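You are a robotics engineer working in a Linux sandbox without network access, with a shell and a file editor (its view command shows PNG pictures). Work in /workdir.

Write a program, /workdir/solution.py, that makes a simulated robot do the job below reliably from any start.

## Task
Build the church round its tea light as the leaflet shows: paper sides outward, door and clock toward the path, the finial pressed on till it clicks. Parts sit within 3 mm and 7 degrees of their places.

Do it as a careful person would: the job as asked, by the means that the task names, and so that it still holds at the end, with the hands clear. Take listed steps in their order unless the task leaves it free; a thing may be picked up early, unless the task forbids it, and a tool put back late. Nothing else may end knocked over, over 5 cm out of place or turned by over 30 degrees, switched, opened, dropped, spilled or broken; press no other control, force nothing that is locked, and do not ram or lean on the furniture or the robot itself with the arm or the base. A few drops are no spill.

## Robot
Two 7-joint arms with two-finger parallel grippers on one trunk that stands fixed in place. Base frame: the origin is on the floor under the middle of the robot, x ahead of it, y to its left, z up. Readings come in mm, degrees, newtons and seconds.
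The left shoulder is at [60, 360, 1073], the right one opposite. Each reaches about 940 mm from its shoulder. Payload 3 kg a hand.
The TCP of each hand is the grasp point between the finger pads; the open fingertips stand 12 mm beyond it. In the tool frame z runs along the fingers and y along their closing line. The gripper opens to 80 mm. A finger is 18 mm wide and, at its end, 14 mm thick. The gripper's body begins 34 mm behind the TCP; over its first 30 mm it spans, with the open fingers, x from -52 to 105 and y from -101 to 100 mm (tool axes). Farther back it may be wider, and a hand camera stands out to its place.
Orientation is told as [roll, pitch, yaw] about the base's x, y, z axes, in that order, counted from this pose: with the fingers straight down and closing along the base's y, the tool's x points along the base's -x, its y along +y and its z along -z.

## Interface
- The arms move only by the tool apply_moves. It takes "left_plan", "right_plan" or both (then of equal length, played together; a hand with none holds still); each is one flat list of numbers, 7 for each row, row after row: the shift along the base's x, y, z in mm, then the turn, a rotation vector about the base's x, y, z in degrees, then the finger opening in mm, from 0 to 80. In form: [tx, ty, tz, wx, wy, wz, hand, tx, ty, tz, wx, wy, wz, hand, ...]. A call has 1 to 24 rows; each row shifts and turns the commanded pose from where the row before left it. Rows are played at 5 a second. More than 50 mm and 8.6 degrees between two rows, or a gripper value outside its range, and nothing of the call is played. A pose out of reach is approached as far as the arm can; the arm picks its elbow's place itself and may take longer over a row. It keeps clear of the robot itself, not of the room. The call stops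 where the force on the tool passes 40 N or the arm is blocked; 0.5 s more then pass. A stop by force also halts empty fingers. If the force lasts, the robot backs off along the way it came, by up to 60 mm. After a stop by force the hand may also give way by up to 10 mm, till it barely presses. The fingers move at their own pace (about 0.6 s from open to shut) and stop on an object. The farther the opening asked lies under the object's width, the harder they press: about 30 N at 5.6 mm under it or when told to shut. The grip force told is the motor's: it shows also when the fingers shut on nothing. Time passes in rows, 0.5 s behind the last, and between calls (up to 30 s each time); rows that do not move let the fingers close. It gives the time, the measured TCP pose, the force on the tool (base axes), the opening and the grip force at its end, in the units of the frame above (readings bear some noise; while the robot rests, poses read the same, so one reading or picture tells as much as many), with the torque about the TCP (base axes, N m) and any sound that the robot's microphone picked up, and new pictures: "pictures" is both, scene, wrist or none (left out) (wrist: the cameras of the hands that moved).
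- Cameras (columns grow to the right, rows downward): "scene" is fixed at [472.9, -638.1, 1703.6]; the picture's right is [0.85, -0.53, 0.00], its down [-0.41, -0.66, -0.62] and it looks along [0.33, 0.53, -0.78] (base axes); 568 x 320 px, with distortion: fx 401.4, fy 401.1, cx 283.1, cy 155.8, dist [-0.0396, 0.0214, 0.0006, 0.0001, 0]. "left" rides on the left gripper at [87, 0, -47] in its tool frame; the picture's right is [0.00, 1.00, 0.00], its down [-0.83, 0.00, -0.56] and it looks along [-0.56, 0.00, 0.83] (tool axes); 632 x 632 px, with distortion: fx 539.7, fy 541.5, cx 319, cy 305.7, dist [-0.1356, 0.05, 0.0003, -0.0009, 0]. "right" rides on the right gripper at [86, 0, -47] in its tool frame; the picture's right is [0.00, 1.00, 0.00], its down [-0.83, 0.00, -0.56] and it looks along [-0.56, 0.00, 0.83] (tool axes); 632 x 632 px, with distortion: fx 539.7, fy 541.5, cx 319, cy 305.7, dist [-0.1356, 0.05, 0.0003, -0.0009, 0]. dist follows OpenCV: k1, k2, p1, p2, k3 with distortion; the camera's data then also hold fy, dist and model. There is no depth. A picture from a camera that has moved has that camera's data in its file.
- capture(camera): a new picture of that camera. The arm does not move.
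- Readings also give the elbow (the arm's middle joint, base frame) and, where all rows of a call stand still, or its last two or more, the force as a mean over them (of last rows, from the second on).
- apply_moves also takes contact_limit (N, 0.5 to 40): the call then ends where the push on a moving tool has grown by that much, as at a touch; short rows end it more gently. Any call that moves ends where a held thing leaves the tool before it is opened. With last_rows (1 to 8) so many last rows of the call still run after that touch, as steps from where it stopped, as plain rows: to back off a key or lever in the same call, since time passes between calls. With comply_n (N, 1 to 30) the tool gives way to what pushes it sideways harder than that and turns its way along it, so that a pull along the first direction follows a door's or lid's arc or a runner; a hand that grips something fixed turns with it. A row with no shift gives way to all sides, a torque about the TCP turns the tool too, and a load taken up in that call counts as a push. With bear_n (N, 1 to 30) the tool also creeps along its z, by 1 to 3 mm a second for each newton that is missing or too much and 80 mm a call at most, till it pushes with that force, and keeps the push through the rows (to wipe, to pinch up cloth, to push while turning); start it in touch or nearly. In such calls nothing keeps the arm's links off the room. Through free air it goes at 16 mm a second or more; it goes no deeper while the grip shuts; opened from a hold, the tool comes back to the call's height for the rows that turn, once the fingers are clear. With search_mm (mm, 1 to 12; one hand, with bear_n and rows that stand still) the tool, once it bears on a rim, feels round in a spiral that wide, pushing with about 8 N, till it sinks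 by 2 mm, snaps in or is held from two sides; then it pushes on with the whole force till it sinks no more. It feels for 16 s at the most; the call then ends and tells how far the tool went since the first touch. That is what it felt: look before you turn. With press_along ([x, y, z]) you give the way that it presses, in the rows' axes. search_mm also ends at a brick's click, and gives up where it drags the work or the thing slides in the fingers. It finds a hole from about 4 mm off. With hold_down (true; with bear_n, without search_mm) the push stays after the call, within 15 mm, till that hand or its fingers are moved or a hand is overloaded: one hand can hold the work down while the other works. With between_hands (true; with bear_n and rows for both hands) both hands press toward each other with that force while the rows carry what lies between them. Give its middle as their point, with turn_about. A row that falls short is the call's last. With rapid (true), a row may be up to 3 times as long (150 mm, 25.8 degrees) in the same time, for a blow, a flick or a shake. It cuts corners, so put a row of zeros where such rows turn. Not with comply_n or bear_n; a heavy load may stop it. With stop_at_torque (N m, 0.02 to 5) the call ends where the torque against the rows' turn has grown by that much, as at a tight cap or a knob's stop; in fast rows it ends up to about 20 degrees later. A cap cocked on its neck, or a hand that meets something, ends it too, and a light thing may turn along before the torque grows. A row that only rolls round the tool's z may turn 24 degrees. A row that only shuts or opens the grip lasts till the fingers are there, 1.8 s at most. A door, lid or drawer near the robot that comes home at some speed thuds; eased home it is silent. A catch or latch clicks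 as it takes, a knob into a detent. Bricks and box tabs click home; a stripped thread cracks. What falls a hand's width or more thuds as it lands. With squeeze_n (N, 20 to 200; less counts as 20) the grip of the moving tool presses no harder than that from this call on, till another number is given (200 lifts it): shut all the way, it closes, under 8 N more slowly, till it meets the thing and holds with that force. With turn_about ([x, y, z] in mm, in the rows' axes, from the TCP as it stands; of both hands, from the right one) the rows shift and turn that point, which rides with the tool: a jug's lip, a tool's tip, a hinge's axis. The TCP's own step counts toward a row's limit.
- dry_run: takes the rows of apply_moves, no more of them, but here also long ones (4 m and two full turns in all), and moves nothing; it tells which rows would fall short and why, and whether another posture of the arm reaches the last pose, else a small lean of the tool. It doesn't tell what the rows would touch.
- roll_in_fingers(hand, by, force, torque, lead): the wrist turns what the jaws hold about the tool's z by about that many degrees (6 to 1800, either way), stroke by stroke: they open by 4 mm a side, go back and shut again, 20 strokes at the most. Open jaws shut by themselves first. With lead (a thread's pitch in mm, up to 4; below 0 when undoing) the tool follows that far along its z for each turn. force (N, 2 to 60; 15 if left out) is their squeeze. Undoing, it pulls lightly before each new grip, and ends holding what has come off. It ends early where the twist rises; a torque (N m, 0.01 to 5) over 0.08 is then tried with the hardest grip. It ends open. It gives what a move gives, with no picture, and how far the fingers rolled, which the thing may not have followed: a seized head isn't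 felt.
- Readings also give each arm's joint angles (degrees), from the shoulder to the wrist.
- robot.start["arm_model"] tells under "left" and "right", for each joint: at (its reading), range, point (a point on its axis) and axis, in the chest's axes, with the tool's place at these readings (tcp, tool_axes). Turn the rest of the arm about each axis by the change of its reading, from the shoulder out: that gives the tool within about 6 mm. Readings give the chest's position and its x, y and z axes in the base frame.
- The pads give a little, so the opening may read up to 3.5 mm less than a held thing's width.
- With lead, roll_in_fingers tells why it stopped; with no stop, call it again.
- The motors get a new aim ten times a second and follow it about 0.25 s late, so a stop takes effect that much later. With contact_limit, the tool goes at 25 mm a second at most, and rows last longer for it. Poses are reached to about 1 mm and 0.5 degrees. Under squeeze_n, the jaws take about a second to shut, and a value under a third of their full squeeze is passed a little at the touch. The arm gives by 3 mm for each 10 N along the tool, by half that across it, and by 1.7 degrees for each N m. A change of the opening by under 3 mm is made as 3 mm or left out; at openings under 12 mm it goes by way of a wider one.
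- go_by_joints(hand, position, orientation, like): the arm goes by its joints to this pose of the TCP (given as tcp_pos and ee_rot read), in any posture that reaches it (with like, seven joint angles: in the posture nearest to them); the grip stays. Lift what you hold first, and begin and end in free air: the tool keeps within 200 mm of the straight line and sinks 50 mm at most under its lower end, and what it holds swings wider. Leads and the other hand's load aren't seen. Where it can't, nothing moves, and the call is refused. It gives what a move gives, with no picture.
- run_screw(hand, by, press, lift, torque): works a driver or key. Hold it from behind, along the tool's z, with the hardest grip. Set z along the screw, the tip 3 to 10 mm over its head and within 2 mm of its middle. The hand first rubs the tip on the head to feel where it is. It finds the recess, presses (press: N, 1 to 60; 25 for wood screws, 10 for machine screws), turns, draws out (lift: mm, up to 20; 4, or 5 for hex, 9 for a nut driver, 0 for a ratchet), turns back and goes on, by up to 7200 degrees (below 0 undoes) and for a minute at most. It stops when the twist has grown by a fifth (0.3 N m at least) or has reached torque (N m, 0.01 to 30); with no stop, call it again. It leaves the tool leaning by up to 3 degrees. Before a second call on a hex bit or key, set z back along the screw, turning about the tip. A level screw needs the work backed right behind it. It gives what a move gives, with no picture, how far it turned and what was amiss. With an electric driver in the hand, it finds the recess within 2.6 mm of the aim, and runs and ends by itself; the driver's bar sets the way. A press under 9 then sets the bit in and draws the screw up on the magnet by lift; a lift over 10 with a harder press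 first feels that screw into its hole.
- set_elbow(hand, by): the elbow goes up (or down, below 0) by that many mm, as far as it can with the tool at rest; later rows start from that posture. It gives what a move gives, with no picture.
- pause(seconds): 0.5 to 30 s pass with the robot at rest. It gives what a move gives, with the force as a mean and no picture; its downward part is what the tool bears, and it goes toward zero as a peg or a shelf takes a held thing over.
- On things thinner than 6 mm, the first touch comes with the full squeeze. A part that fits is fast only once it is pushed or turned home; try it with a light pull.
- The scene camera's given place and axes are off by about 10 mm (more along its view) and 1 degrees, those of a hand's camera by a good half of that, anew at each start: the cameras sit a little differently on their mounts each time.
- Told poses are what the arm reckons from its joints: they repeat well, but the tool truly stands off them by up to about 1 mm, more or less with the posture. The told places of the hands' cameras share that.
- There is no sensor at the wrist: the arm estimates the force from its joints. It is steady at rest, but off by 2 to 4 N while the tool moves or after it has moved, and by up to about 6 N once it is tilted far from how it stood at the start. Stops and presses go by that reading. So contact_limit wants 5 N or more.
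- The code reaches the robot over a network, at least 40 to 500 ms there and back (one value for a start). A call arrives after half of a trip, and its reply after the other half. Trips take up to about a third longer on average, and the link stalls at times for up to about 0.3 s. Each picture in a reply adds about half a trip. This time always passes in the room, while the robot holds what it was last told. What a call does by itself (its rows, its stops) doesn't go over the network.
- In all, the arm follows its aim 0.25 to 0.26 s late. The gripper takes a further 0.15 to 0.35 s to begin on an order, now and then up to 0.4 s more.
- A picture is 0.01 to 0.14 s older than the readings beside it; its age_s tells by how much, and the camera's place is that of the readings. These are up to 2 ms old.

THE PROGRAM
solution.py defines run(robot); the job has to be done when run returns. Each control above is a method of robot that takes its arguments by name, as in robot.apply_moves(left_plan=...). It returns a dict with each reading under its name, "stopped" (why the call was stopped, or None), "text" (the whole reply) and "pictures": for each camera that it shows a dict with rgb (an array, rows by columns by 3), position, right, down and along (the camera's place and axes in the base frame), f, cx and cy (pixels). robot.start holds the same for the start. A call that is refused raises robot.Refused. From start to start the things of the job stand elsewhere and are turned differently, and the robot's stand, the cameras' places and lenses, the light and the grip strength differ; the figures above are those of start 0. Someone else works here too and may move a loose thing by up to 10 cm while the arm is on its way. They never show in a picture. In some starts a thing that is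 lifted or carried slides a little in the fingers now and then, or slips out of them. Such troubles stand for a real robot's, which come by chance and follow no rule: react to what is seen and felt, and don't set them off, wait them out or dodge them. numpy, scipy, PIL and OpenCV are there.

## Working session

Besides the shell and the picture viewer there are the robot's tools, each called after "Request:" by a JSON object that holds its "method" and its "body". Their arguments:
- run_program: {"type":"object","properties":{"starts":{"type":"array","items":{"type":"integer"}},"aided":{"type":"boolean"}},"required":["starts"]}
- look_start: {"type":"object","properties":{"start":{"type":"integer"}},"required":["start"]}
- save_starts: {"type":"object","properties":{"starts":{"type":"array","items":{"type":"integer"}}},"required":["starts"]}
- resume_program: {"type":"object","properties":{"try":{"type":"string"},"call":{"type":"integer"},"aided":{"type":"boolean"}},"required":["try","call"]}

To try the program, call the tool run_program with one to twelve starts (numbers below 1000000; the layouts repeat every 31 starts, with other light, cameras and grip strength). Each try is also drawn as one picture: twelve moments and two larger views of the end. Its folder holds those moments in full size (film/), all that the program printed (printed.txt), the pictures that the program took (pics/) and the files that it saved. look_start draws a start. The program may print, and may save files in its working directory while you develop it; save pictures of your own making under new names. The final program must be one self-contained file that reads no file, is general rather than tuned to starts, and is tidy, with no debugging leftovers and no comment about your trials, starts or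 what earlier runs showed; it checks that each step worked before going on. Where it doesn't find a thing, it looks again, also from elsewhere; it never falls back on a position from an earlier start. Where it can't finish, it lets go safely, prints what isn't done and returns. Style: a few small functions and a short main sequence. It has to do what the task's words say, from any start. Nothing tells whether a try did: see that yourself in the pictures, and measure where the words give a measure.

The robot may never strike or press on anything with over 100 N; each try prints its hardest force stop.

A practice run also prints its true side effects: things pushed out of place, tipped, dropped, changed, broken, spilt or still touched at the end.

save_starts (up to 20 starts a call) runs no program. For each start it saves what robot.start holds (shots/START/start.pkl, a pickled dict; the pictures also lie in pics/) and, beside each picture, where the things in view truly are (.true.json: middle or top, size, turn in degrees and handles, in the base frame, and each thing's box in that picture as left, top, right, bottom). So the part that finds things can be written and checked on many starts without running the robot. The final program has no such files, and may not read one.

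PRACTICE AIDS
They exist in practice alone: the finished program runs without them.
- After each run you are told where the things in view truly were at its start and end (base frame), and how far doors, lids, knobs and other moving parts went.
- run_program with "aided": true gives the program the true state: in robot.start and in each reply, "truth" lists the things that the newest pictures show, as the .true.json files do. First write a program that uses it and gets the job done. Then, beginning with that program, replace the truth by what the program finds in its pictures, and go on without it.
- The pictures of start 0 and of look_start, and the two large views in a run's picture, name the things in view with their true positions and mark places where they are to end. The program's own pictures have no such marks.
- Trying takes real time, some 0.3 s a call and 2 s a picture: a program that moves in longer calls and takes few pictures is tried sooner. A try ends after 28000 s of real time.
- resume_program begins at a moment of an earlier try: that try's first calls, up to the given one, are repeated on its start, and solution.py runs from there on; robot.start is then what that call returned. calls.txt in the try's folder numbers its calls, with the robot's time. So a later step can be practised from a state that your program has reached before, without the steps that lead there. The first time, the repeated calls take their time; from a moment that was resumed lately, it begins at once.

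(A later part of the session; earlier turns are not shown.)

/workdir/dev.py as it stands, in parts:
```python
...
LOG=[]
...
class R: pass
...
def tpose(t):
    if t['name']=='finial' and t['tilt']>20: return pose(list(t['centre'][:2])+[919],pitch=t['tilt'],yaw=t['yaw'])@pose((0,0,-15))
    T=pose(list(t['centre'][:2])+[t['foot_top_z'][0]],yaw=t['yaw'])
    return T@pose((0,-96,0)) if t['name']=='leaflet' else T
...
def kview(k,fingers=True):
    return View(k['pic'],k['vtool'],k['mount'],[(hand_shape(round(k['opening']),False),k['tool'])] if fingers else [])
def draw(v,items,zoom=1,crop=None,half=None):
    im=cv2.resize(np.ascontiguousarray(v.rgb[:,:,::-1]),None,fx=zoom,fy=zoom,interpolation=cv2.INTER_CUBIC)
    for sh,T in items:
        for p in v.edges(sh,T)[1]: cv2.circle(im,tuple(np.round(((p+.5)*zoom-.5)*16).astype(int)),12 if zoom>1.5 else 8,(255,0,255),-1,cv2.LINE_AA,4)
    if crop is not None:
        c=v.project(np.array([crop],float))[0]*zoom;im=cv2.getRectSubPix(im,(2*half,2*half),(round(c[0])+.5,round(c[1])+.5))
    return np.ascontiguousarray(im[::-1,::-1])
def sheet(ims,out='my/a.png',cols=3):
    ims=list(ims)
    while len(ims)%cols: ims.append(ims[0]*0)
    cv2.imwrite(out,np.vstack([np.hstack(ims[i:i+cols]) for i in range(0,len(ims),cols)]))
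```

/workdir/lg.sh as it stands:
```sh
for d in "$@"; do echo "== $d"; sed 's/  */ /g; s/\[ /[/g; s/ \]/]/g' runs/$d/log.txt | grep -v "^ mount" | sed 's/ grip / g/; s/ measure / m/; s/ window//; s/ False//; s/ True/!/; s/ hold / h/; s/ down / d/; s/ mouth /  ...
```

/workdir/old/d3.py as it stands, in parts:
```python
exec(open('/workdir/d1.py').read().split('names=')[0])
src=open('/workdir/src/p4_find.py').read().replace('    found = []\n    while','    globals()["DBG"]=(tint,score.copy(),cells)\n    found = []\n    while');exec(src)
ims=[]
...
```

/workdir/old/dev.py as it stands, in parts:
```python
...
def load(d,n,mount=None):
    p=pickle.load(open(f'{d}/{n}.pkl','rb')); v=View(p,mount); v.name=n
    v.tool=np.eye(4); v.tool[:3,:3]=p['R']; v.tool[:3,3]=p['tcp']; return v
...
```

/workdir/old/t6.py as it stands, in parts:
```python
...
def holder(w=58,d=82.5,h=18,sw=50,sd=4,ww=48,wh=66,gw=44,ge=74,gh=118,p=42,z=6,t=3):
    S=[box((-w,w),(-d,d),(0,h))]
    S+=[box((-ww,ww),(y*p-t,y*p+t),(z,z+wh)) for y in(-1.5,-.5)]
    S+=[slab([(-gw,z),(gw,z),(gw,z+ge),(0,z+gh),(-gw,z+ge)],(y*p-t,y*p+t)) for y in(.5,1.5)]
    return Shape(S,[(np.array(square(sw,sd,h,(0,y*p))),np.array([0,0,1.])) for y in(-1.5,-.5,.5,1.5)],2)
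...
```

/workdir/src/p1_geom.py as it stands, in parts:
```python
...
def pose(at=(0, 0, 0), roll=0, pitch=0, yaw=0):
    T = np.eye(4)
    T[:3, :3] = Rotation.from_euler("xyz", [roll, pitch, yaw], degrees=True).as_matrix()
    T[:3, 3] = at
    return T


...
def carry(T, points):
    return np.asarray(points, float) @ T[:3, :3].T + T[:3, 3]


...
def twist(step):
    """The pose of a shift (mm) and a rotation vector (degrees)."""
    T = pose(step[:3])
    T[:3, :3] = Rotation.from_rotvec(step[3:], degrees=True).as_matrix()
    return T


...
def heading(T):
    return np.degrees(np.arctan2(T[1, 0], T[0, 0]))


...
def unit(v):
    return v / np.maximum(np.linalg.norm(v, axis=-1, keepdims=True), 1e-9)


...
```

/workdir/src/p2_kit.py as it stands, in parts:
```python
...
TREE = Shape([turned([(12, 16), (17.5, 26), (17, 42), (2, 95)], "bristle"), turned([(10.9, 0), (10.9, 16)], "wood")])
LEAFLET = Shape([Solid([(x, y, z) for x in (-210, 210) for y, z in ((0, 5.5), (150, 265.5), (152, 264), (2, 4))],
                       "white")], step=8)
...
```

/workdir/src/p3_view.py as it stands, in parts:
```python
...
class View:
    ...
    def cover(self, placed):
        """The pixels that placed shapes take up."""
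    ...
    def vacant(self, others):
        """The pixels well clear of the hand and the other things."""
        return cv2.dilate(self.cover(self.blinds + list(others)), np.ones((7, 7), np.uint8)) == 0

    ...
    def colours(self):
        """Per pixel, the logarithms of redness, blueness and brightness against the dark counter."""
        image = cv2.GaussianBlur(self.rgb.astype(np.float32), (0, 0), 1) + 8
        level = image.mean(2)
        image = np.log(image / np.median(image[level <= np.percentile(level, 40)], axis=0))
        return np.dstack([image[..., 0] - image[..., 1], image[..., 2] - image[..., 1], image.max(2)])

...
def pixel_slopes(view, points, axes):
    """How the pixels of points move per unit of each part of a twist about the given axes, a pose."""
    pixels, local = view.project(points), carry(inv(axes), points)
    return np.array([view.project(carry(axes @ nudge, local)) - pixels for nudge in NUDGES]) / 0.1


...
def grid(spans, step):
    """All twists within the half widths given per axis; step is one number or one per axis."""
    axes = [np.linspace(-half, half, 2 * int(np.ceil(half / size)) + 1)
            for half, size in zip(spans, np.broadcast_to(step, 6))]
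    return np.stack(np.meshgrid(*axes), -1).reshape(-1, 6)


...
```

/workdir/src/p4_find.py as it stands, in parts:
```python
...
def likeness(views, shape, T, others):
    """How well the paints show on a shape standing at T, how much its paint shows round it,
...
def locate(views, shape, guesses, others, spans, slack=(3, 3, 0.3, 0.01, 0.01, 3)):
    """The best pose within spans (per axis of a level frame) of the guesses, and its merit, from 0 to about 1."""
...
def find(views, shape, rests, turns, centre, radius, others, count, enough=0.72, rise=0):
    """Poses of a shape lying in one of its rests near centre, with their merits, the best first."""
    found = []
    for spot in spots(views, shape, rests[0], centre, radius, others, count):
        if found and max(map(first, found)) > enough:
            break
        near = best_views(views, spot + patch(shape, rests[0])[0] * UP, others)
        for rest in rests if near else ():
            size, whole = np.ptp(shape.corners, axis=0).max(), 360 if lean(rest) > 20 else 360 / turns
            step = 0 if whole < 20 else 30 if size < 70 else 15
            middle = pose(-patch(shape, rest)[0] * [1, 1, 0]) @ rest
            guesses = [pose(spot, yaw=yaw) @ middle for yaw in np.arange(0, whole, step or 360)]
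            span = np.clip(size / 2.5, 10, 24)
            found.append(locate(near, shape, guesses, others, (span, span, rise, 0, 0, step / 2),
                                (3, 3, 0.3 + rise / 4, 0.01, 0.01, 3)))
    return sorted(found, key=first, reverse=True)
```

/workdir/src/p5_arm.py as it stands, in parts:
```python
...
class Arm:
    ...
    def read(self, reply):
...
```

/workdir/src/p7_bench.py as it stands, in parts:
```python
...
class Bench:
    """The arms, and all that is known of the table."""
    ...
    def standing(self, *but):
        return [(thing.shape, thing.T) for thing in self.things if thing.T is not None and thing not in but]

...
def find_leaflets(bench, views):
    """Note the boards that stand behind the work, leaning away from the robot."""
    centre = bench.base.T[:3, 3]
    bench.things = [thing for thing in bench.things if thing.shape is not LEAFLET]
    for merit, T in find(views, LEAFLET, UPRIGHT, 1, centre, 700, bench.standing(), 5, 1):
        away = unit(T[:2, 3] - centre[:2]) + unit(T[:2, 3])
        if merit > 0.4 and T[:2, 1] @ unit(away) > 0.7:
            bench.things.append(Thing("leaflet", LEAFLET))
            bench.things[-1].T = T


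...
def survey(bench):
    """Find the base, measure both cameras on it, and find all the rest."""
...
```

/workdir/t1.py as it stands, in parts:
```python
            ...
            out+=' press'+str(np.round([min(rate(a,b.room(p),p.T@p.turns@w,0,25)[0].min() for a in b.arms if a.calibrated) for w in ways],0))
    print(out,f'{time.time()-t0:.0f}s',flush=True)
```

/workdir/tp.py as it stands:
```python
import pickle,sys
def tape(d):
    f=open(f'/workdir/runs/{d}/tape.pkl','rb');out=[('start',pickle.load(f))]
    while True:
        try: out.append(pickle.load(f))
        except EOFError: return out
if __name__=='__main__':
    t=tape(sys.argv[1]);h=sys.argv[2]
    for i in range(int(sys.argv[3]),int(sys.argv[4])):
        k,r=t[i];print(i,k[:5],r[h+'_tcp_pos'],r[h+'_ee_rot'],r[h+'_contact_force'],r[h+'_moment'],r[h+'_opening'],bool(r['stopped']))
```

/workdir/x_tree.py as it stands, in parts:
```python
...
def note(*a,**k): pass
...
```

```bash
cd /workdir; cat runs/026_*/log.txt
```

```text
35 48 3:
   yaw338 down(0 0 0 t0) shut(-0 -0 1 t0) o34.3 up(-0 -0 1 t1)
   yaw324 down(0 0 0 t0) shut(-0 -0 1 t0) o34.7 up(-0 -0 1 t0)
   yaw309 down(0 0 0 t0) shut(-0 -0 1 t1) o34.3 up(0 1 1 t1)
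   yaw295 down(0 0 0 t0) shut(-0 -0 1 t0) o34.7 up(-1 0 0 t0)
   yaw280 down(0 0 0 t0) shut(-1 -1 1 t0) o34.3 up(-0 1 1 t0)
35 44 6:
   yaw339 down(0 0 0 t0) shut(-1 -0 1 t1) o34.3 up(-1 -0 1 t1)
   yaw326 down(0 0 0 t0) shut(-0 -0 1 t1) o34.7 up(-0 -0 1 t1)
   yaw310 down(0 0 0 t0) shut(-0 -1 1 t0) o34.3 up(1 -0 0 t1)
   yaw295 down(0 0 0 t0) shut(-0 -0 1 t1) o34.7 up(1 -0 1 t0)
   yaw280 down(0 0 0 t0) shut(-0 0 1 t0) o34.3 up(-0 0 0 t0)
40 42 3:
   yaw341 down(0 0 0 t0) shut(1 -1 1 t0) o34.3 up(1 0 1 t0)
   yaw327 down(0 0 0 t0) shut(-0 -0 2 t0) o35.0 up(-0 -0 1 t0)
   yaw312 down(0 0 0 t0) shut(-0 -0 1 t0) o34.3 up(-0 -0 1 t1)
   yaw297 down(0 0 0 t0) shut(-0 -0 1 t0) o35.0 up(-0 -0 1 t1)
   yaw282 down(0 0 0 t0) shut(1 1 1 t1) o34.3 up(1 0 1 t0)
45 44 0:
   yaw342 down(0 0 0 t0) shut(-0 -0 1 t0) o34.3 up(-0 -0 1 t0)
   yaw328 down(0 0 0 t0) shut(0 -1 1 t0) o35.0 up(-0 -0 0 t1)
   yaw313 down(0 0 0 t0) shut(-0 -0 1 t0) o34.3 up(-0 -0 2 t0)
   yaw298 down(0 0 0 t0) shut(-0 -0 1 t0) o35.0 up(1 0 1 t0)
   yaw283 down(0 0 0 t0) shut(-0 0 1 t0) o34.3 up(-0 0 0 t1)
45 38 1:
   yaw344 down(0 0 0 t0) shut(0 0 0 t0) o34.3 up(0 0 -0 t0)
   yaw329 down(0 0 0 t0) shut(-0 -0 1 t0) o35.0 up(-0 1 1 t0)
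   yaw314 down(0 0 0 t0) shut(-0 -0 1 t0) o34.3 up(-0 -0 1 t0)
   yaw299 down(0 0 0 t0) shut(-0 -0 1 t0) o35.0 up(-0 -0 1 t0)
   yaw284 down(0 0 0 t0) shut(-0 0 1 t0) o34.3 up(-1 1 1 t0)
50 35 0:
   yaw344 down(0 0 0 t0) shut(-0 -0 1 t1) o34.3 up(-0 1 1 t0)
   yaw329 down(0 0 0 t0) shut(-0 -0 1 t0) o35.4 up(-0 -0 1 t0)
   yaw314 down(0 0 0 t0) shut(-0 -0 1 t0) o34.3 up(-1 1 0 t0)
   yaw299 down(0 0 0 t0) shut(-0 -0 1 t0) o35.4 up(1 0 1 t1)
   yaw284 down(0 0 0 t0) shut(-0 0 1 t0) o34.3 up(0 -0 -0 t0)
-35 48 3:
   yaw164 down(0 0 0 t0) shut(0 0 1 t0) o34.0 up(0 0 1 t1)
   yaw150 down(0 0 0 t0) shut(0 0 1 t0) o35.0 up(0 0 1 t0)
   yaw135 down(0 0 0 t0) shut(0 0 1 t0) o34.0 up(-0 -1 1 t0)
   yaw120 down(0 0 0 t0) shut(0 0 1 t0) o35.0 up(-1 0 1 t1)
   yaw105 down(0 0 0 t0) shut(0 -0 1 t0) o34.0 up(0 -0 1 t0)
-40 44 2:
   yaw165 down(0 0 0 t0) shut(0 0 1 t0) o34.3 up(0 0 1 t0)
   yaw150 down(0 0 0 t0) shut(0 0 1 t1) o35.0 up(-1 -0 1 t1)
   yaw135 down(0 0 0 t0) shut(0 0 1 t0) o34.3 up(1 -0 1 t0)
   yaw120 down(0 0 0 t0) shut(1 -0 1 t0) o35.0 up(1 -0 -0 t1)
   yaw105 down(0 0 0 t0) shut(-1 -1 1 t0) o34.3 up(-1 1 1 t0)
```

```bash
cd /workdir; for s in 99 101 113; do sh lg.sh 025_start$s | grep -m1 "^first tree" | cut -c1-200; done; grep "^4[2-4][0-9] " runs/025_start99/moves.txt | cut -c1-150 | sed -n 8,26p; grep -A1 "^4[2-4][0-9] " runs/025_start99/moves.txt | grep -o "('snowy[^)]*)"
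```

```text
first tree 422 l .47 35| 59 m0.6 .85 [1. .1] | 60 m0.53 .51 [8.6 .1] | g34.3 | SLID [-2.8 -4.5 -.5] tilt 0 0| 61 m1  [.4 .1] | rim .76 8.2 | SLID [-2.9 -5.4 -.2] tilt 0 0| 62 m1  [.2 0.] | rim .85 7.9
first tree 537 r .52 35| 70 m0.57 .93 [.4 .4] | 71 m0.67 .69 [7.8 .3] | g34.6 | SLID [.5 -3.6 .3] tilt 2 0| 72 m1 .57 [.2 .1] | rim 1.25 7.8 | SLID [.5 -3.7 .2] tilt 2 0| 73 m1 .56 [.1 .1] | rim 1.19 
first tree 446 l .45 35| 63 m0.69 .91 [.2 .1] | 64 m0.76 .6 [10. 1.4] | g34.6 | SLID [-2.8 -3.5 -.3] tilt 6 0| 65 m0.91  [.3 .1] | rim 1.72 7.4 | SLID [-3.4 -3.9 .2] tilt 6 0| 66 m0.93 .01 [.5 0.] | r
427 go_by left 690.1 [571.6, 470.7, 1262.6] [0.6, 0.0, 9.9] [-13.4, -6.0, 1.3, 97.3, -0.5, 88.6, -2.2] 79.9 [-3.8, 1.2, 0.2]  
428 go_by left 691.9 [760.2, 287.7, 1112.2] [0.2, -0.1, 20.0] [4.7, 28.4, 1.7, 72.7, -1.0, 78.9, 26.4] 79.9 [-1.7, 0.1, 0.1]  
429 go_by left 692.9 [759.5, 286.8, 1062.5] [0.1, -0.2, 20.0] [4.7, 28.8, 1.7, 79.4, -1.0, 71.7, 26.5] 79.9 [-1.8, 0.2, 1.0]  
430 apply left 694.0 [759.4, 286.9, 1062.1] [0.1, -0.2, 20.0] [4.7, 28.7, 1.7, 79.5, -1.0, 71.7, 26.5] 79.9 [-1.6, 0.3, 0.8]  
431 apply left 695.7 [759.5, 286.9, 1062.1] [0.1, -0.2, 20.0] [4.7, 28.7, 1.7, 79.4, -1.0, 71.7, 26.5] 51.7 [-1.5, 0.2, 0.8]  
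432 go_by left 697.2 [759.7, 286.9, 1113.4] [0.1, -0.2, 20.0] [4.8, 28.3, 1.7, 72.7, -1.0, 78.9, 26.4] 51.7 [-0.4, 0.9, 0.2]  
433 go_by left 699.2 [776.1, 292.4, 1107.6] [5.2, -7.4, -29.7] [2.7, 25.1, 4.0, 80.8, -3.8, 65.3, -21.9] 51.7 [-2.1, 1.4, -0.2]  
434 go_by left 701.2 [785.9, 296.1, 1106.7] [17.7, -2.0, -79.5] [3.4, 21.8, 2.6, 88.9, -5.1, 51.8, -71.0] 51.7 [-1.4, -0.1, 0.7]  
435 go_by left 703.2 [789.2, 297.5, 1108.0] [20.5, 17.3, -126.3] [3.3, 18.7, 2.2, 96.9, -6.5, 38.2, -120.0] 51.7 [-1.5, -1.1, 0.9]  
436 go_by left 705.2 [785.2, 297.8, 1112.7] [-0.1, 35.1, -179.9] [3.6, 15.6, 1.4, 104.7, -8.0, 25.0, -168.8] 51.7 [-1.0, 1.2, 0.0]  
437 go_by left 706.2 [785.3, 297.8, 1063.7] [-0.1, 35.1, -179.7] [3.8, 18.8, 0.9, 107.6, -9.8, 18.8, -166.9] 51.7 [-0.4, -0.4, 0.0]  
438 apply left 708.6 [785.6, 298.0, 1022.7] [0.0, 35.0, 179.8] [3.6, 22.1, 0.8, 109.2, -11.0, 14.0, -166.2] 51.7 [-1.5, -0.2, 0.7]  
439 apply left 709.7 [785.6, 298.3, 1022.5] [0.0, 35.0, 179.8] [3.5, 22.1, 0.9, 109.2, -11.0, 14.0, -166.2] 51.7 [-1.4, 0.1, 0.4]  
440 apply left 711.7 [791.4, 291.3, 1003.8] [0.0, 34.9, -179.7] [5.2, 24.8, -0.5, 108.0, -12.4, 12.7, -163.6] 51.7 [-0.6, 0.3, 1.7]  
441 apply left 713.9 [790.8, 290.7, 963.4] [0.0, 34.9, -179.7] [6.1, 28.6, -1.8, 108.5, -14.1, 8.3, -161.6] 51.7 [-0.8, 1.4, 1.7]  
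442 apply left 715.0 [790.8, 290.8, 958.2] [0.0, 34.9, -179.6] [6.2, 29.2, -2.0, 108.6, -14.3, 7.7, -161.3] 51.7 [-1.2, 0.8, 1.2]  
443 apply left 716.8 [790.7, 290.7, 958.2] [0.0, 34.9, -179.7] [6.2, 29.2, -2.0, 108.6, -14.3, 7.7, -161.3] 34.3 [-1.1, 0.7, 1.6]  
444 apply left 718.8 [790.6, 291.5, 1023.6] [0.0, 35.0, 179.8] [2.9, 23.0, 2.0, 107.7, -12.9, 14.8, -164.2] 34.3 [-0.5, 0.4, 0.4]  
445 apply left 720.6 [790.8, 291.2, 1093.7] [0.0, 35.0, 179.8] [1.0, 17.8, 4.7, 104.4, -10.7, 23.3, -166.7] 34.3 [0.0, 0.7, 0.1]  
('snowy tree', [854.0, 234.0, 957.0], -166.0, 0)
('snowy tree', [788.0, 297.0, 957.0], 53.0, 0)
('snowy tree', [854.0, 234.0, 957.0], -166.0, 0)
('snowy tree', [788.0, 297.0, 957.0], 53.0, 0)
('snowy tree', [854.0, 234.0, 957.0], -166.0, 0)
('snowy tree', [788.0, 297.0, 957.0], 53.0, 0)
```

```bash
cd /workdir; cat > t4.py <<'E'
from dev import *
ks=pickle.load(open('my/trees.pkl','rb'));R=collections.defaultdict(list);rng=np.random.default_rng(0)
def region(views,T,span):
    shifts=grid((span,span,0,0,0,0),0.5);total=0
    for v in views:
        level=v.colours[...,2];rough=cv2.GaussianBlur(abs(level-cv2.GaussianBlur(level,(0,0),2.5)),(0,0),1.5)
        inside=v.cover([(TREE,T)])>0;vac=v.vacant([])
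        away=cv2.distanceTransform((~inside).astype(np.uint8),cv2.DIST_L2,3)
        for img,w in((np.clip(rough/np.median(rough[inside]),0,1),1),):
            d=pixel_slopes(v,carry(T,[[0,0,35]]),T)[:,0];sh=np.rint(shifts@d).astype(int)
            y,x=np.nonzero(inside&vac);y,x=y[::7],x[::7]
            total=total+np.array([img[(y+b).clip(0,631),(x+a).clip(0,631)].mean() for a,b in sh])
    return T@twist(shifts[total.argmax()])
for k in ks:
    T=dict(k['things'])[k['name']];c=min((t for t in k['truth'] if t['name']=='snowy tree'),key=lambda t:np.linalg.norm(np.array(t['centre'][:2])-T[:2,3]))['centre']
    va,vh=kview(k['aside']),kview(k);T0=pose([c[0]+rng.uniform(-3,3),c[1]+rng.uniform(-3,3),T[2,3]])
    e=lambda T:np.linalg.norm(T[:2,3]-c[:2])
    R['now'].append(e(T))
    R['locA'].append(e(locate([va],TREE,[T0],[],(8,8,0,0,0,0))[1]))
    R['locH'].append(e(locate([vh],TREE,[T0],[],(8,8,0,0,0,0))[1]))
    R['locAH'].append(e(locate([va,vh],TREE,[T0],[],(8,8,0,0,0,0))[1]))
    R['regA'].append(e(region([va],T0,7)));R['regH'].append(e(region([vh],T0,7)));R['regAH'].append(e(region([va,vh],T0,7)))
    R['paintH'].append(likeness([vh],TREE,pose([c[0],c[1],T[2,3]]),[])[0])
for n,v in R.items(): print(n.ljust(6),' '.join(f'{x:.1f}' for x in v),'| mean %.2f'%np.mean(v))
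E
python3 t4.py
```

```text
now    1.1 1.3 1.5 1.7 2.5 4.0 2.7 0.2 2.0 0.9 0.7 1.0 1.1 1.4 1.0 2.3 1.4 0.3 0.5 1.1 0.8 0.6 0.2 0.3 | mean 1.27
locA   1.2 1.1 2.6 1.3 1.4 4.0 1.3 0.2 1.6 0.8 0.3 1.1 1.1 1.6 2.8 0.5 1.8 2.5 0.5 3.4 0.8 3.4 2.4 1.2 | mean 1.62
locH   1.2 0.7 1.6 0.6 1.7 1.2 2.9 1.1 0.4 0.7 0.5 1.0 1.5 0.9 5.7 0.8 1.9 0.1 1.1 12.2 0.3 0.5 1.8 1.0 | mean 1.72
locAH  0.6 0.8 1.5 0.6 1.4 1.0 2.7 1.1 0.4 0.5 0.3 1.1 1.5 0.8 1.0 0.6 1.7 0.3 1.1 0.8 0.5 1.0 0.4 0.4 | mean 0.92
regA   7.5 2.9 6.4 5.7 3.6 8.9 8.5 0.1 1.8 6.5 1.0 7.7 1.7 3.1 7.7 4.7 2.2 6.1 6.6 7.9 2.2 6.3 6.1 5.4 | mean 5.03
regH   3.9 2.9 7.3 0.9 1.9 3.0 1.8 3.0 9.2 2.0 1.2 2.1 2.8 1.1 1.6 3.1 2.8 2.6 2.7 9.7 3.3 2.2 0.7 1.7 | mean 3.08
regAH  2.4 3.0 3.3 0.4 3.0 2.6 2.2 1.5 1.4 1.3 1.4 1.2 2.9 1.6 3.0 2.2 2.5 1.1 0.8 2.9 2.2 1.6 0.7 1.7 | mean 1.95
paintH 1.0 0.9 0.6 0.7 0.7 1.0 0.5 0.9 0.5 0.9 0.9 0.9 0.9 0.8 0.7 1.0 0.3 0.7 0.9 0.6 1.0 1.0 0.9 0.7 | mean 0.79
```

```bash
cd /workdir; cat > t4.py <<'E'
from dev import *
ks=pickle.load(open('my/trees.pkl','rb'));R=collections.defaultdict(list);rng=np.random.default_rng(1)
for k in ks:
    T=dict(k['things'])[k['name']];c=min((t for t in k['truth'] if t['name']=='snowy tree'),key=lambda t:np.linalg.norm(np.array(t['centre'][:2])-T[:2,3]))['centre']
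    va,vh=kview(k['aside']),kview(k);T0=pose([c[0]+rng.uniform(-5,5),c[1]+rng.uniform(-5,5),T[2,3]])
    m,T=locate([va,vh],TREE,[T0],[],(10,10,0,0,0,0));R['err'].append(np.linalg.norm(T[:2,3]-c[:2]));R['merit'].append(m*10)
    R['away'].append(10*locate([va,vh],TREE,[pose((0,-45,0))@T0],[],(10,10,0,0,0,0))[0])
for n,v in R.items(): print(n.ljust(6),' '.join(f'{x:.1f}' for x in v),'| mean %.2f'%np.mean(v))
E
python3 t4.py; python3 - <<'E'
from tp import *
from dev import *
t=tape('025_start108');ims=[]
P=[(i,list(r['pictures'].values())[0]) for i,(k,r) in enumerate(t) if i and r and r.get('pictures')]
print([i for i,_ in P])
sheet([cv2.resize(np.array(p['rgb'])[::-1,::-1,::-1].copy(),(400,400),interpolation=cv2.INTER_AREA) for _,p in P[-6:]])
E
```

```text
err    0.6 1.1 2.0 0.7 0.9 1.6 2.1 0.6 0.4 0.4 0.4 1.4 1.0 0.5 1.1 0.2 1.7 1.1 1.0 0.8 0.4 1.0 0.3 1.1 | mean 0.93
merit  6.3 7.5 4.6 5.4 5.8 5.7 5.0 6.1 5.6 6.4 7.8 6.1 6.4 6.0 5.4 6.1 4.6 5.5 5.9 4.9 5.8 5.8 5.9 5.4 | mean 5.84
away   0.2 0.2 0.2 1.0 0.2 0.1 0.3 0.0 -0.0 0.4 0.3 0.3 0.1 1.0 0.8 0.3 2.0 0.0 0.5 0.3 0.4 0.2 -0.1 0.2 | mean 0.38
[5, 7, 13, 15, 22, 25, 29, 32, 40, 43, 45, 50, 54, 57, 60, 63, 66, 69]
```

View /workdir/my/a.png

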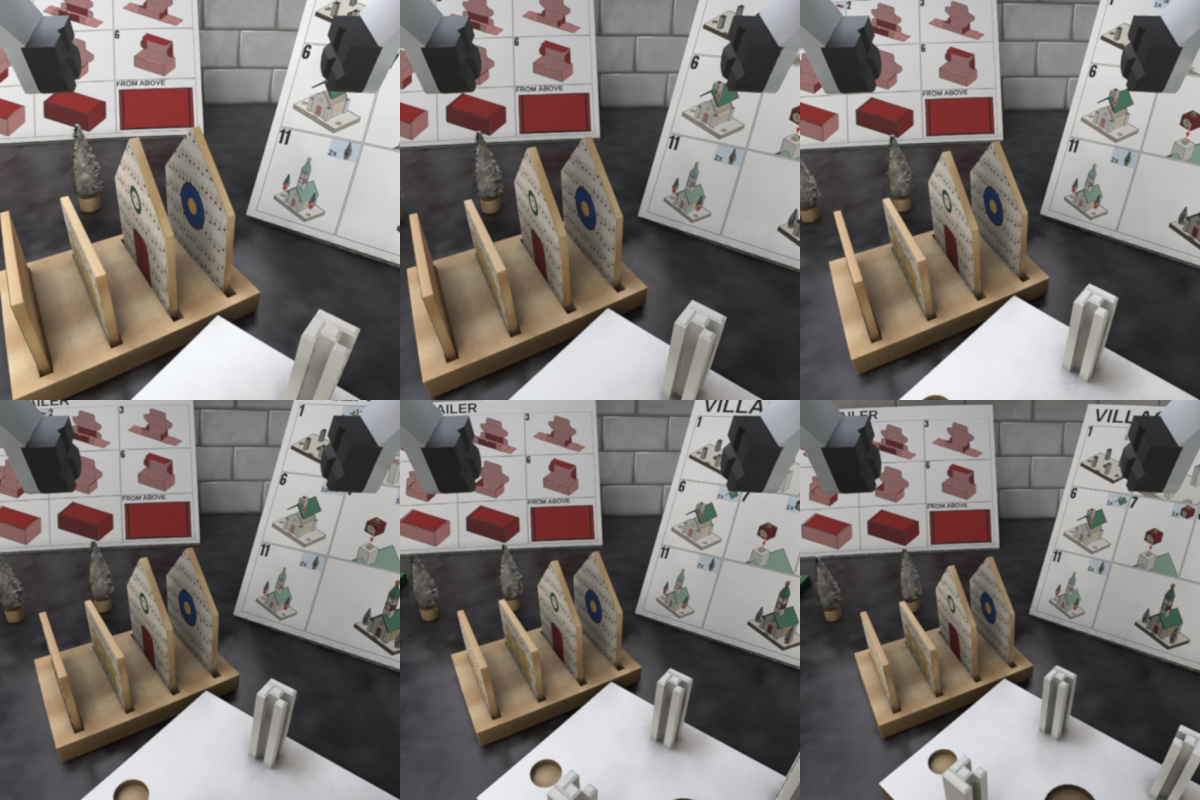

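```bash
cd /workdir; cat > rp.py <<'E'
from dev import *
from tp import tape
class End(BaseException): pass
class Replay:
    class Refused(Exception): pass
    def __init__(s,d): s.t=tape(d);s.start=s.t[0][1];s.n=0
    def __getattr__(s,k):
        def call(**a):
            s.n+=1
            if s.n>=len(s.t) or s.t[s.n][0]!=k: raise End(f'call {s.n} {k}')
            if s.t[s.n][1] is None: raise s.Refused()
            return s.t[s.n][1]
        return call
E
cat > t5.py <<'E'
from rp import *
r=Replay('025_start108');b=Bench(r)
try: survey(b)
except (Trouble,End) as e: print(repr(e),r.n)
print(b.holder.T[:3,3],heading(b.holder.T))
for a,k in LOG:
    if a[0] in('identify','seek','mount'): print(a,{n:np.round(v,2) for n,v in k.items()})
v=list(b.lookouts.values());sheet([draw(x,b.standing(),1) for x in v],cols=2)
E
python3 t5.py
```

```text
Trouble('the front of the blue window gable is not to be seen') 69
[782.72 159.74 910.31] 69.61942213813964
('mount', 'left') {'x': array([  5.75,   4.99, -14.28,   0.04,   0.45,  -0.23,  -0.93,  -7.35,   5.13,  -0.44]), 'worst': np.float64(0.17)}
('mount', 'left') {'x': array([-0.08, -0.4 ,  0.03, -0.04,  0.01, -0.01,  0.03,  0.02, -0.11,  0.01]), 'worst': np.float64(0.32)}
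('mount', 'right') {'x': array([ 2.79, -3.25, -9.42,  0.19, -0.28,  0.31, -0.49, -0.26, -0.03,  0.03]), 'worst': np.float64(0.22)}
('mount', 'right') {'x': array([ 0.03, -0.19, -0.68, -0.06, -0.  , -0.  ,  0.09, -0.04,  0.49,  0.  ]), 'worst': np.float64(0.38)}
('seek', 'wall holder') {'share': np.float64(0.68), 'rest': array([0.21])}
('identify', 'first window wall') {'scores': array([-1.  ,  0.01, -1.  ,  0.  , -1.  ,  0.59, -1.  ,  0.53])}
('seek', 'first window wall') {'share': np.float64(0.63), 'rest': array([], dtype=float64)}
('identify', 'second window wall') {'scores': array([-1.  ,  0.01, -1.  ,  0.  , -1.  ,  0.53])}
('seek', 'second window wall') {'share': np.float64(0.59), 'rest': array([], dtype=float64)}
('identify', 'red door gable') {'scores': array([-1.  ,  0.  , -1.  ,  0.73])}
('seek', 'red door gable') {'share': np.float64(0.65), 'rest': array([], dtype=float64)}
('identify', 'blue window gable') {'scores': array([-1.  ,  0.49])}
('identify', 'blue window gable') {'scores': array([-1.  ,  0.48])}
('identify', 'blue window gable') {'scores': array([-1.  ,  0.46])}
('identify', 'blue window gable') {'scores': array([-1.  ,  0.43])}
('identify', 'blue window gable') {'scores': array([-1.  ,  0.43])}
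('identify', 'blue window gable') {'scores': array([-1.  ,  0.43])}
```

View /workdir/my/a.png

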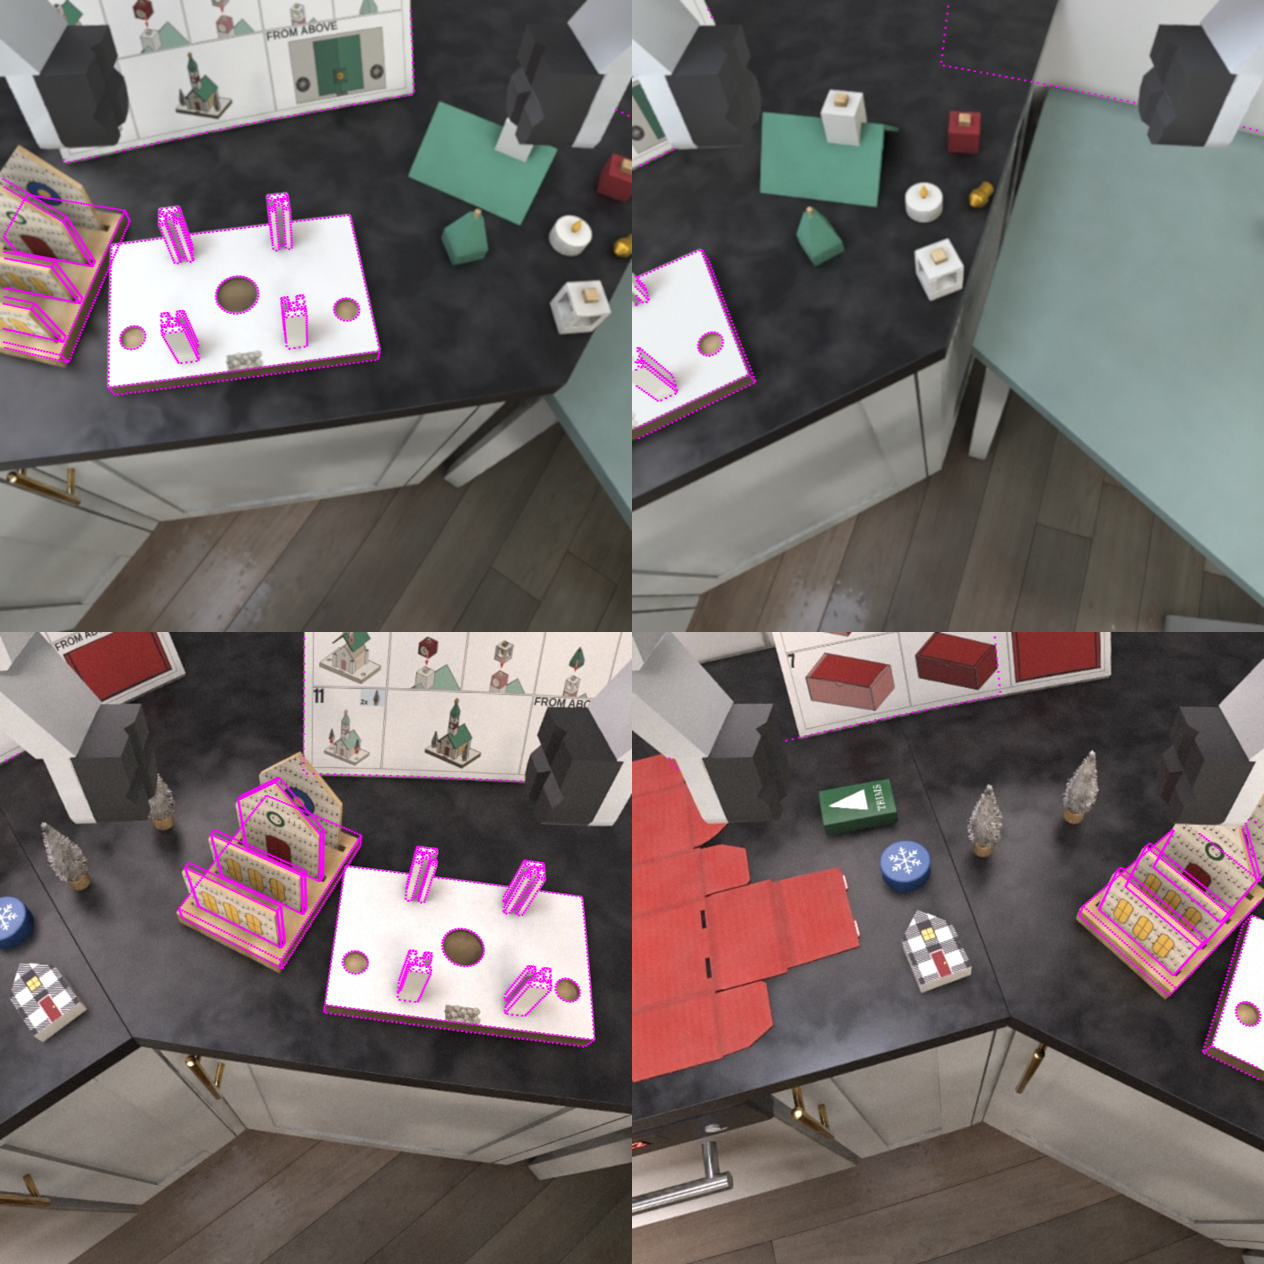

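```bash
cd /workdir; python3 - <<'E'
p='src/p4_find.py';s=open(p).read()
old=s[s.index("            found.append(locate(near, shape, guesses"):s.index("    return sorted(found, key=first, reverse=True)")]
new='''            slack = (3, 3, 0.3 + rise / 4, 0.01, 0.01, 3)
            merit, T = locate(near, shape, guesses, others, (span, span, rise, 0, 0, step / 2), slack)
            found.append((merit, T))
            if 0.35 < merit < 0.85:
                found[-1] = max(found[-1], locate(near, shape, [T], others, (7, 7, 0, 0, 0, step / 6), slack), key=first)
'''
s=s.replace(old,new);open(p,'w').write(s)
p='src/p7_bench.py';s=open(p).read()
s=s.replace('''        if merit > 0.4 and T[:2, 1] @ unit(away) > 0.7:''','''        note("leaflet", "", merit=merit, at=T[:2, 3], facing=T[:2, 1] @ unit(away), parts=likeness(views, LEAFLET, T, bench.standing()))
        if merit > 0.4 and T[:2, 1] @ unit(away) > 0.7:''')
open(p,'w').write(s)
E
cat > t6.py <<'E'
from rp import *
for d in sys.argv[1:]:
    r=Replay(d);b=Bench(r);LOG.clear();out=d+':';t0=time.time()
    try: survey(b)
    except (Trouble,End) as e: out+=repr(e)
    tr={}
    for k,x in r.t[:r.n+1]:
        for t in (x or {}).get('truth',[]):
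            if 'size' in t: tr[t['name'],tuple(np.round(np.array(t['centre'])/8))]=t
    for th in b.things:
        if th.T is None or th.shape is LEAFLET: continue
        c=[t for t in tr.values() if th.name.endswith(NAME.get(t['name'],t['name']))]
        e=min(np.linalg.norm((carry(th.T,th.shape.middle)-t['centre'])[:2]) for t in c) if c else -1
        if e>2.2: out+=f' {th.name}:{e:.1f}'
    L=[k for a,k in LOG if a[0]=='leaflet'];L=L[len(L)//2:];lt=[tpose(t)[:2,3] for t in tr.values() if t['name']=='leaflet']
    out+='\n  leaf '+' '.join(f"{k['merit']:.2f}{np.round(k['parts'],2)}@{min([np.linalg.norm(k['at']-p) for p in lt]+[999]):.0f}" for k in L if k['facing']>.7 and k['merit']>.25)
    out+='\n  id '+' '.join(f"{max(k['scores']):.2f}" for a,k in LOG if a[0]=='identify')+'  seek '+' '.join(f"{k['share']*100:.0f}" for a,k in LOG if a[0]=='seek')
    print(out,f'{time.time()-t0:.0f}s',flush=True)
E
cd runs; L=($(ls -d 024_* 025_*)); cd ..; (python3 t6.py ${L[@]:0:7} > my/o1.txt 2>&1 & python3 t6.py ${L[@]:7} > my/o2.txt 2>&1; wait); cat my/o1.txt my/o2.txt
```

```text
024_start63: belfry:2.8
  leaf 0.74[0.76 0.02 0.59]@3 0.74[0.51 0.   0.49]@581 0.44[0.42 0.   0.39]@548
  id 0.96 0.95 0.92 0.75 0.00 0.95  seek 81 91 92 90 81 86 83 85 83 85 80 72 67 78s
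024_start69: belfry:2.2
  leaf 0.89[0.78 0.05 0.64]@2 0.76[0.51 0.03 0.49]@547
  id 0.97 0.96 0.74 0.66 0.00 0.00 0.87  seek 86 89 92 86 88 86 86 83 81 75 84 81 79 72s
024_start71: first tree:2.5
  leaf 0.88[0.78 0.   0.55]@2 0.79[0.59 0.01 0.47]@521
  id 0.96 0.95 0.89 0.64 0.00 0.00 0.00 1.00  seek 85 92 93 91 87 86 81 83 81 90 84 81 71 74s
024_start72: blue window gable:2.2 first tree:2.3
  leaf 0.73[0.76 0.08 0.51]@1 0.71[0.5  0.   0.49]@551
  id 0.96 0.95 0.66 0.60 0.99  seek 84 85 88 76 85 87 85 88 83 90 76 79 72 67s
025_start101:
  leaf 0.78[0.72 0.01 0.53]@2 0.70[0.41 0.   0.46]@477
  id 0.95 0.95 0.73 -1.00 0.76 0.00 0.95  seek 85 93 92 86 88 87 88 84 83 91 85 73 71 66s
025_start107:
  leaf 0.88[0.78 0.01 0.59]@2 0.71[0.45 0.   0.46]@469
  id 0.96 0.95 0.88 0.71 1.00  seek 83 90 92 88 87 85 84 85 84 85 78 77 78 73s
025_start108:End('call 54 go_by_joints') finial:2.5
  leaf 0.84[0.74 0.06 0.5 ]@1 0.51[0.31 0.13 0.34]@670 0.43[0.43 0.   0.31]@615
  id 0.93 0.93 0.92 0.66 0.00  seek 86 90 88 86 79 88 82 81 78 86 82 63s
025_start110:
  leaf 0.87[0.73 0.03 0.4 ]@2 0.71[0.47 0.03 0.47]@506
  id 0.97 0.96 0.92 0.66 0.00 0.00 1.00  seek 86 92 91 88 86 85 86 82 82 87 86 71 70 76s
025_start112:
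  leaf 0.89[0.79 0.07 0.64]@2 0.81[0.93 0.22 0.29]@726 0.72[0.45 0.   0.49]@554
  id 0.93 0.00 0.97 0.92 0.67 0.98  seek 82 88 82 93 91 85 80 85 81 78 81 78 81 131s
025_start113:
  leaf 0.84[0.8  0.   0.54]@0 0.66[0.49 0.13 0.48]@498
  id 0.94 0.93 0.91 0.66 1.00  seek 86 89 93 89 88 85 85 82 81 76 75 81 74 69s
025_start114: finial:2.5
  leaf 0.76[0.76 0.05 0.54]@1 0.65[0.37 0.02 0.45]@2
  id 0.92 0.91 0.93 0.67 0.00 0.84  seek 79 83 88 86 82 86 83 86 80 78 77 79 65 71 76s
025_start116: finial:2.8
  leaf 0.82[0.79 0.   0.6 ]@1 0.76[0.44 0.03 0.49]@520
  id 0.97 0.96 0.87 0.75 1.00  seek 87 92 93 89 90 85 87 85 82 74 78 75 72 79s
025_start119:
  leaf 0.88[0.81 0.   0.55]@2 0.72[0.44 0.05 0.51]@517
  id 0.95 0.94 0.87 0.60 1.00  seek 85 93 93 90 82 85 85 85 81 78 76 77 77 62s
025_start99:
  leaf 0.86[0.72 0.   0.56]@2 0.69[0.38 0.   0.49]@485
  id 0.95 0.94 0.91 0.66 0.98  seek 85 93 91 87 87 86 85 89 82 74 78 76 75 41s
```

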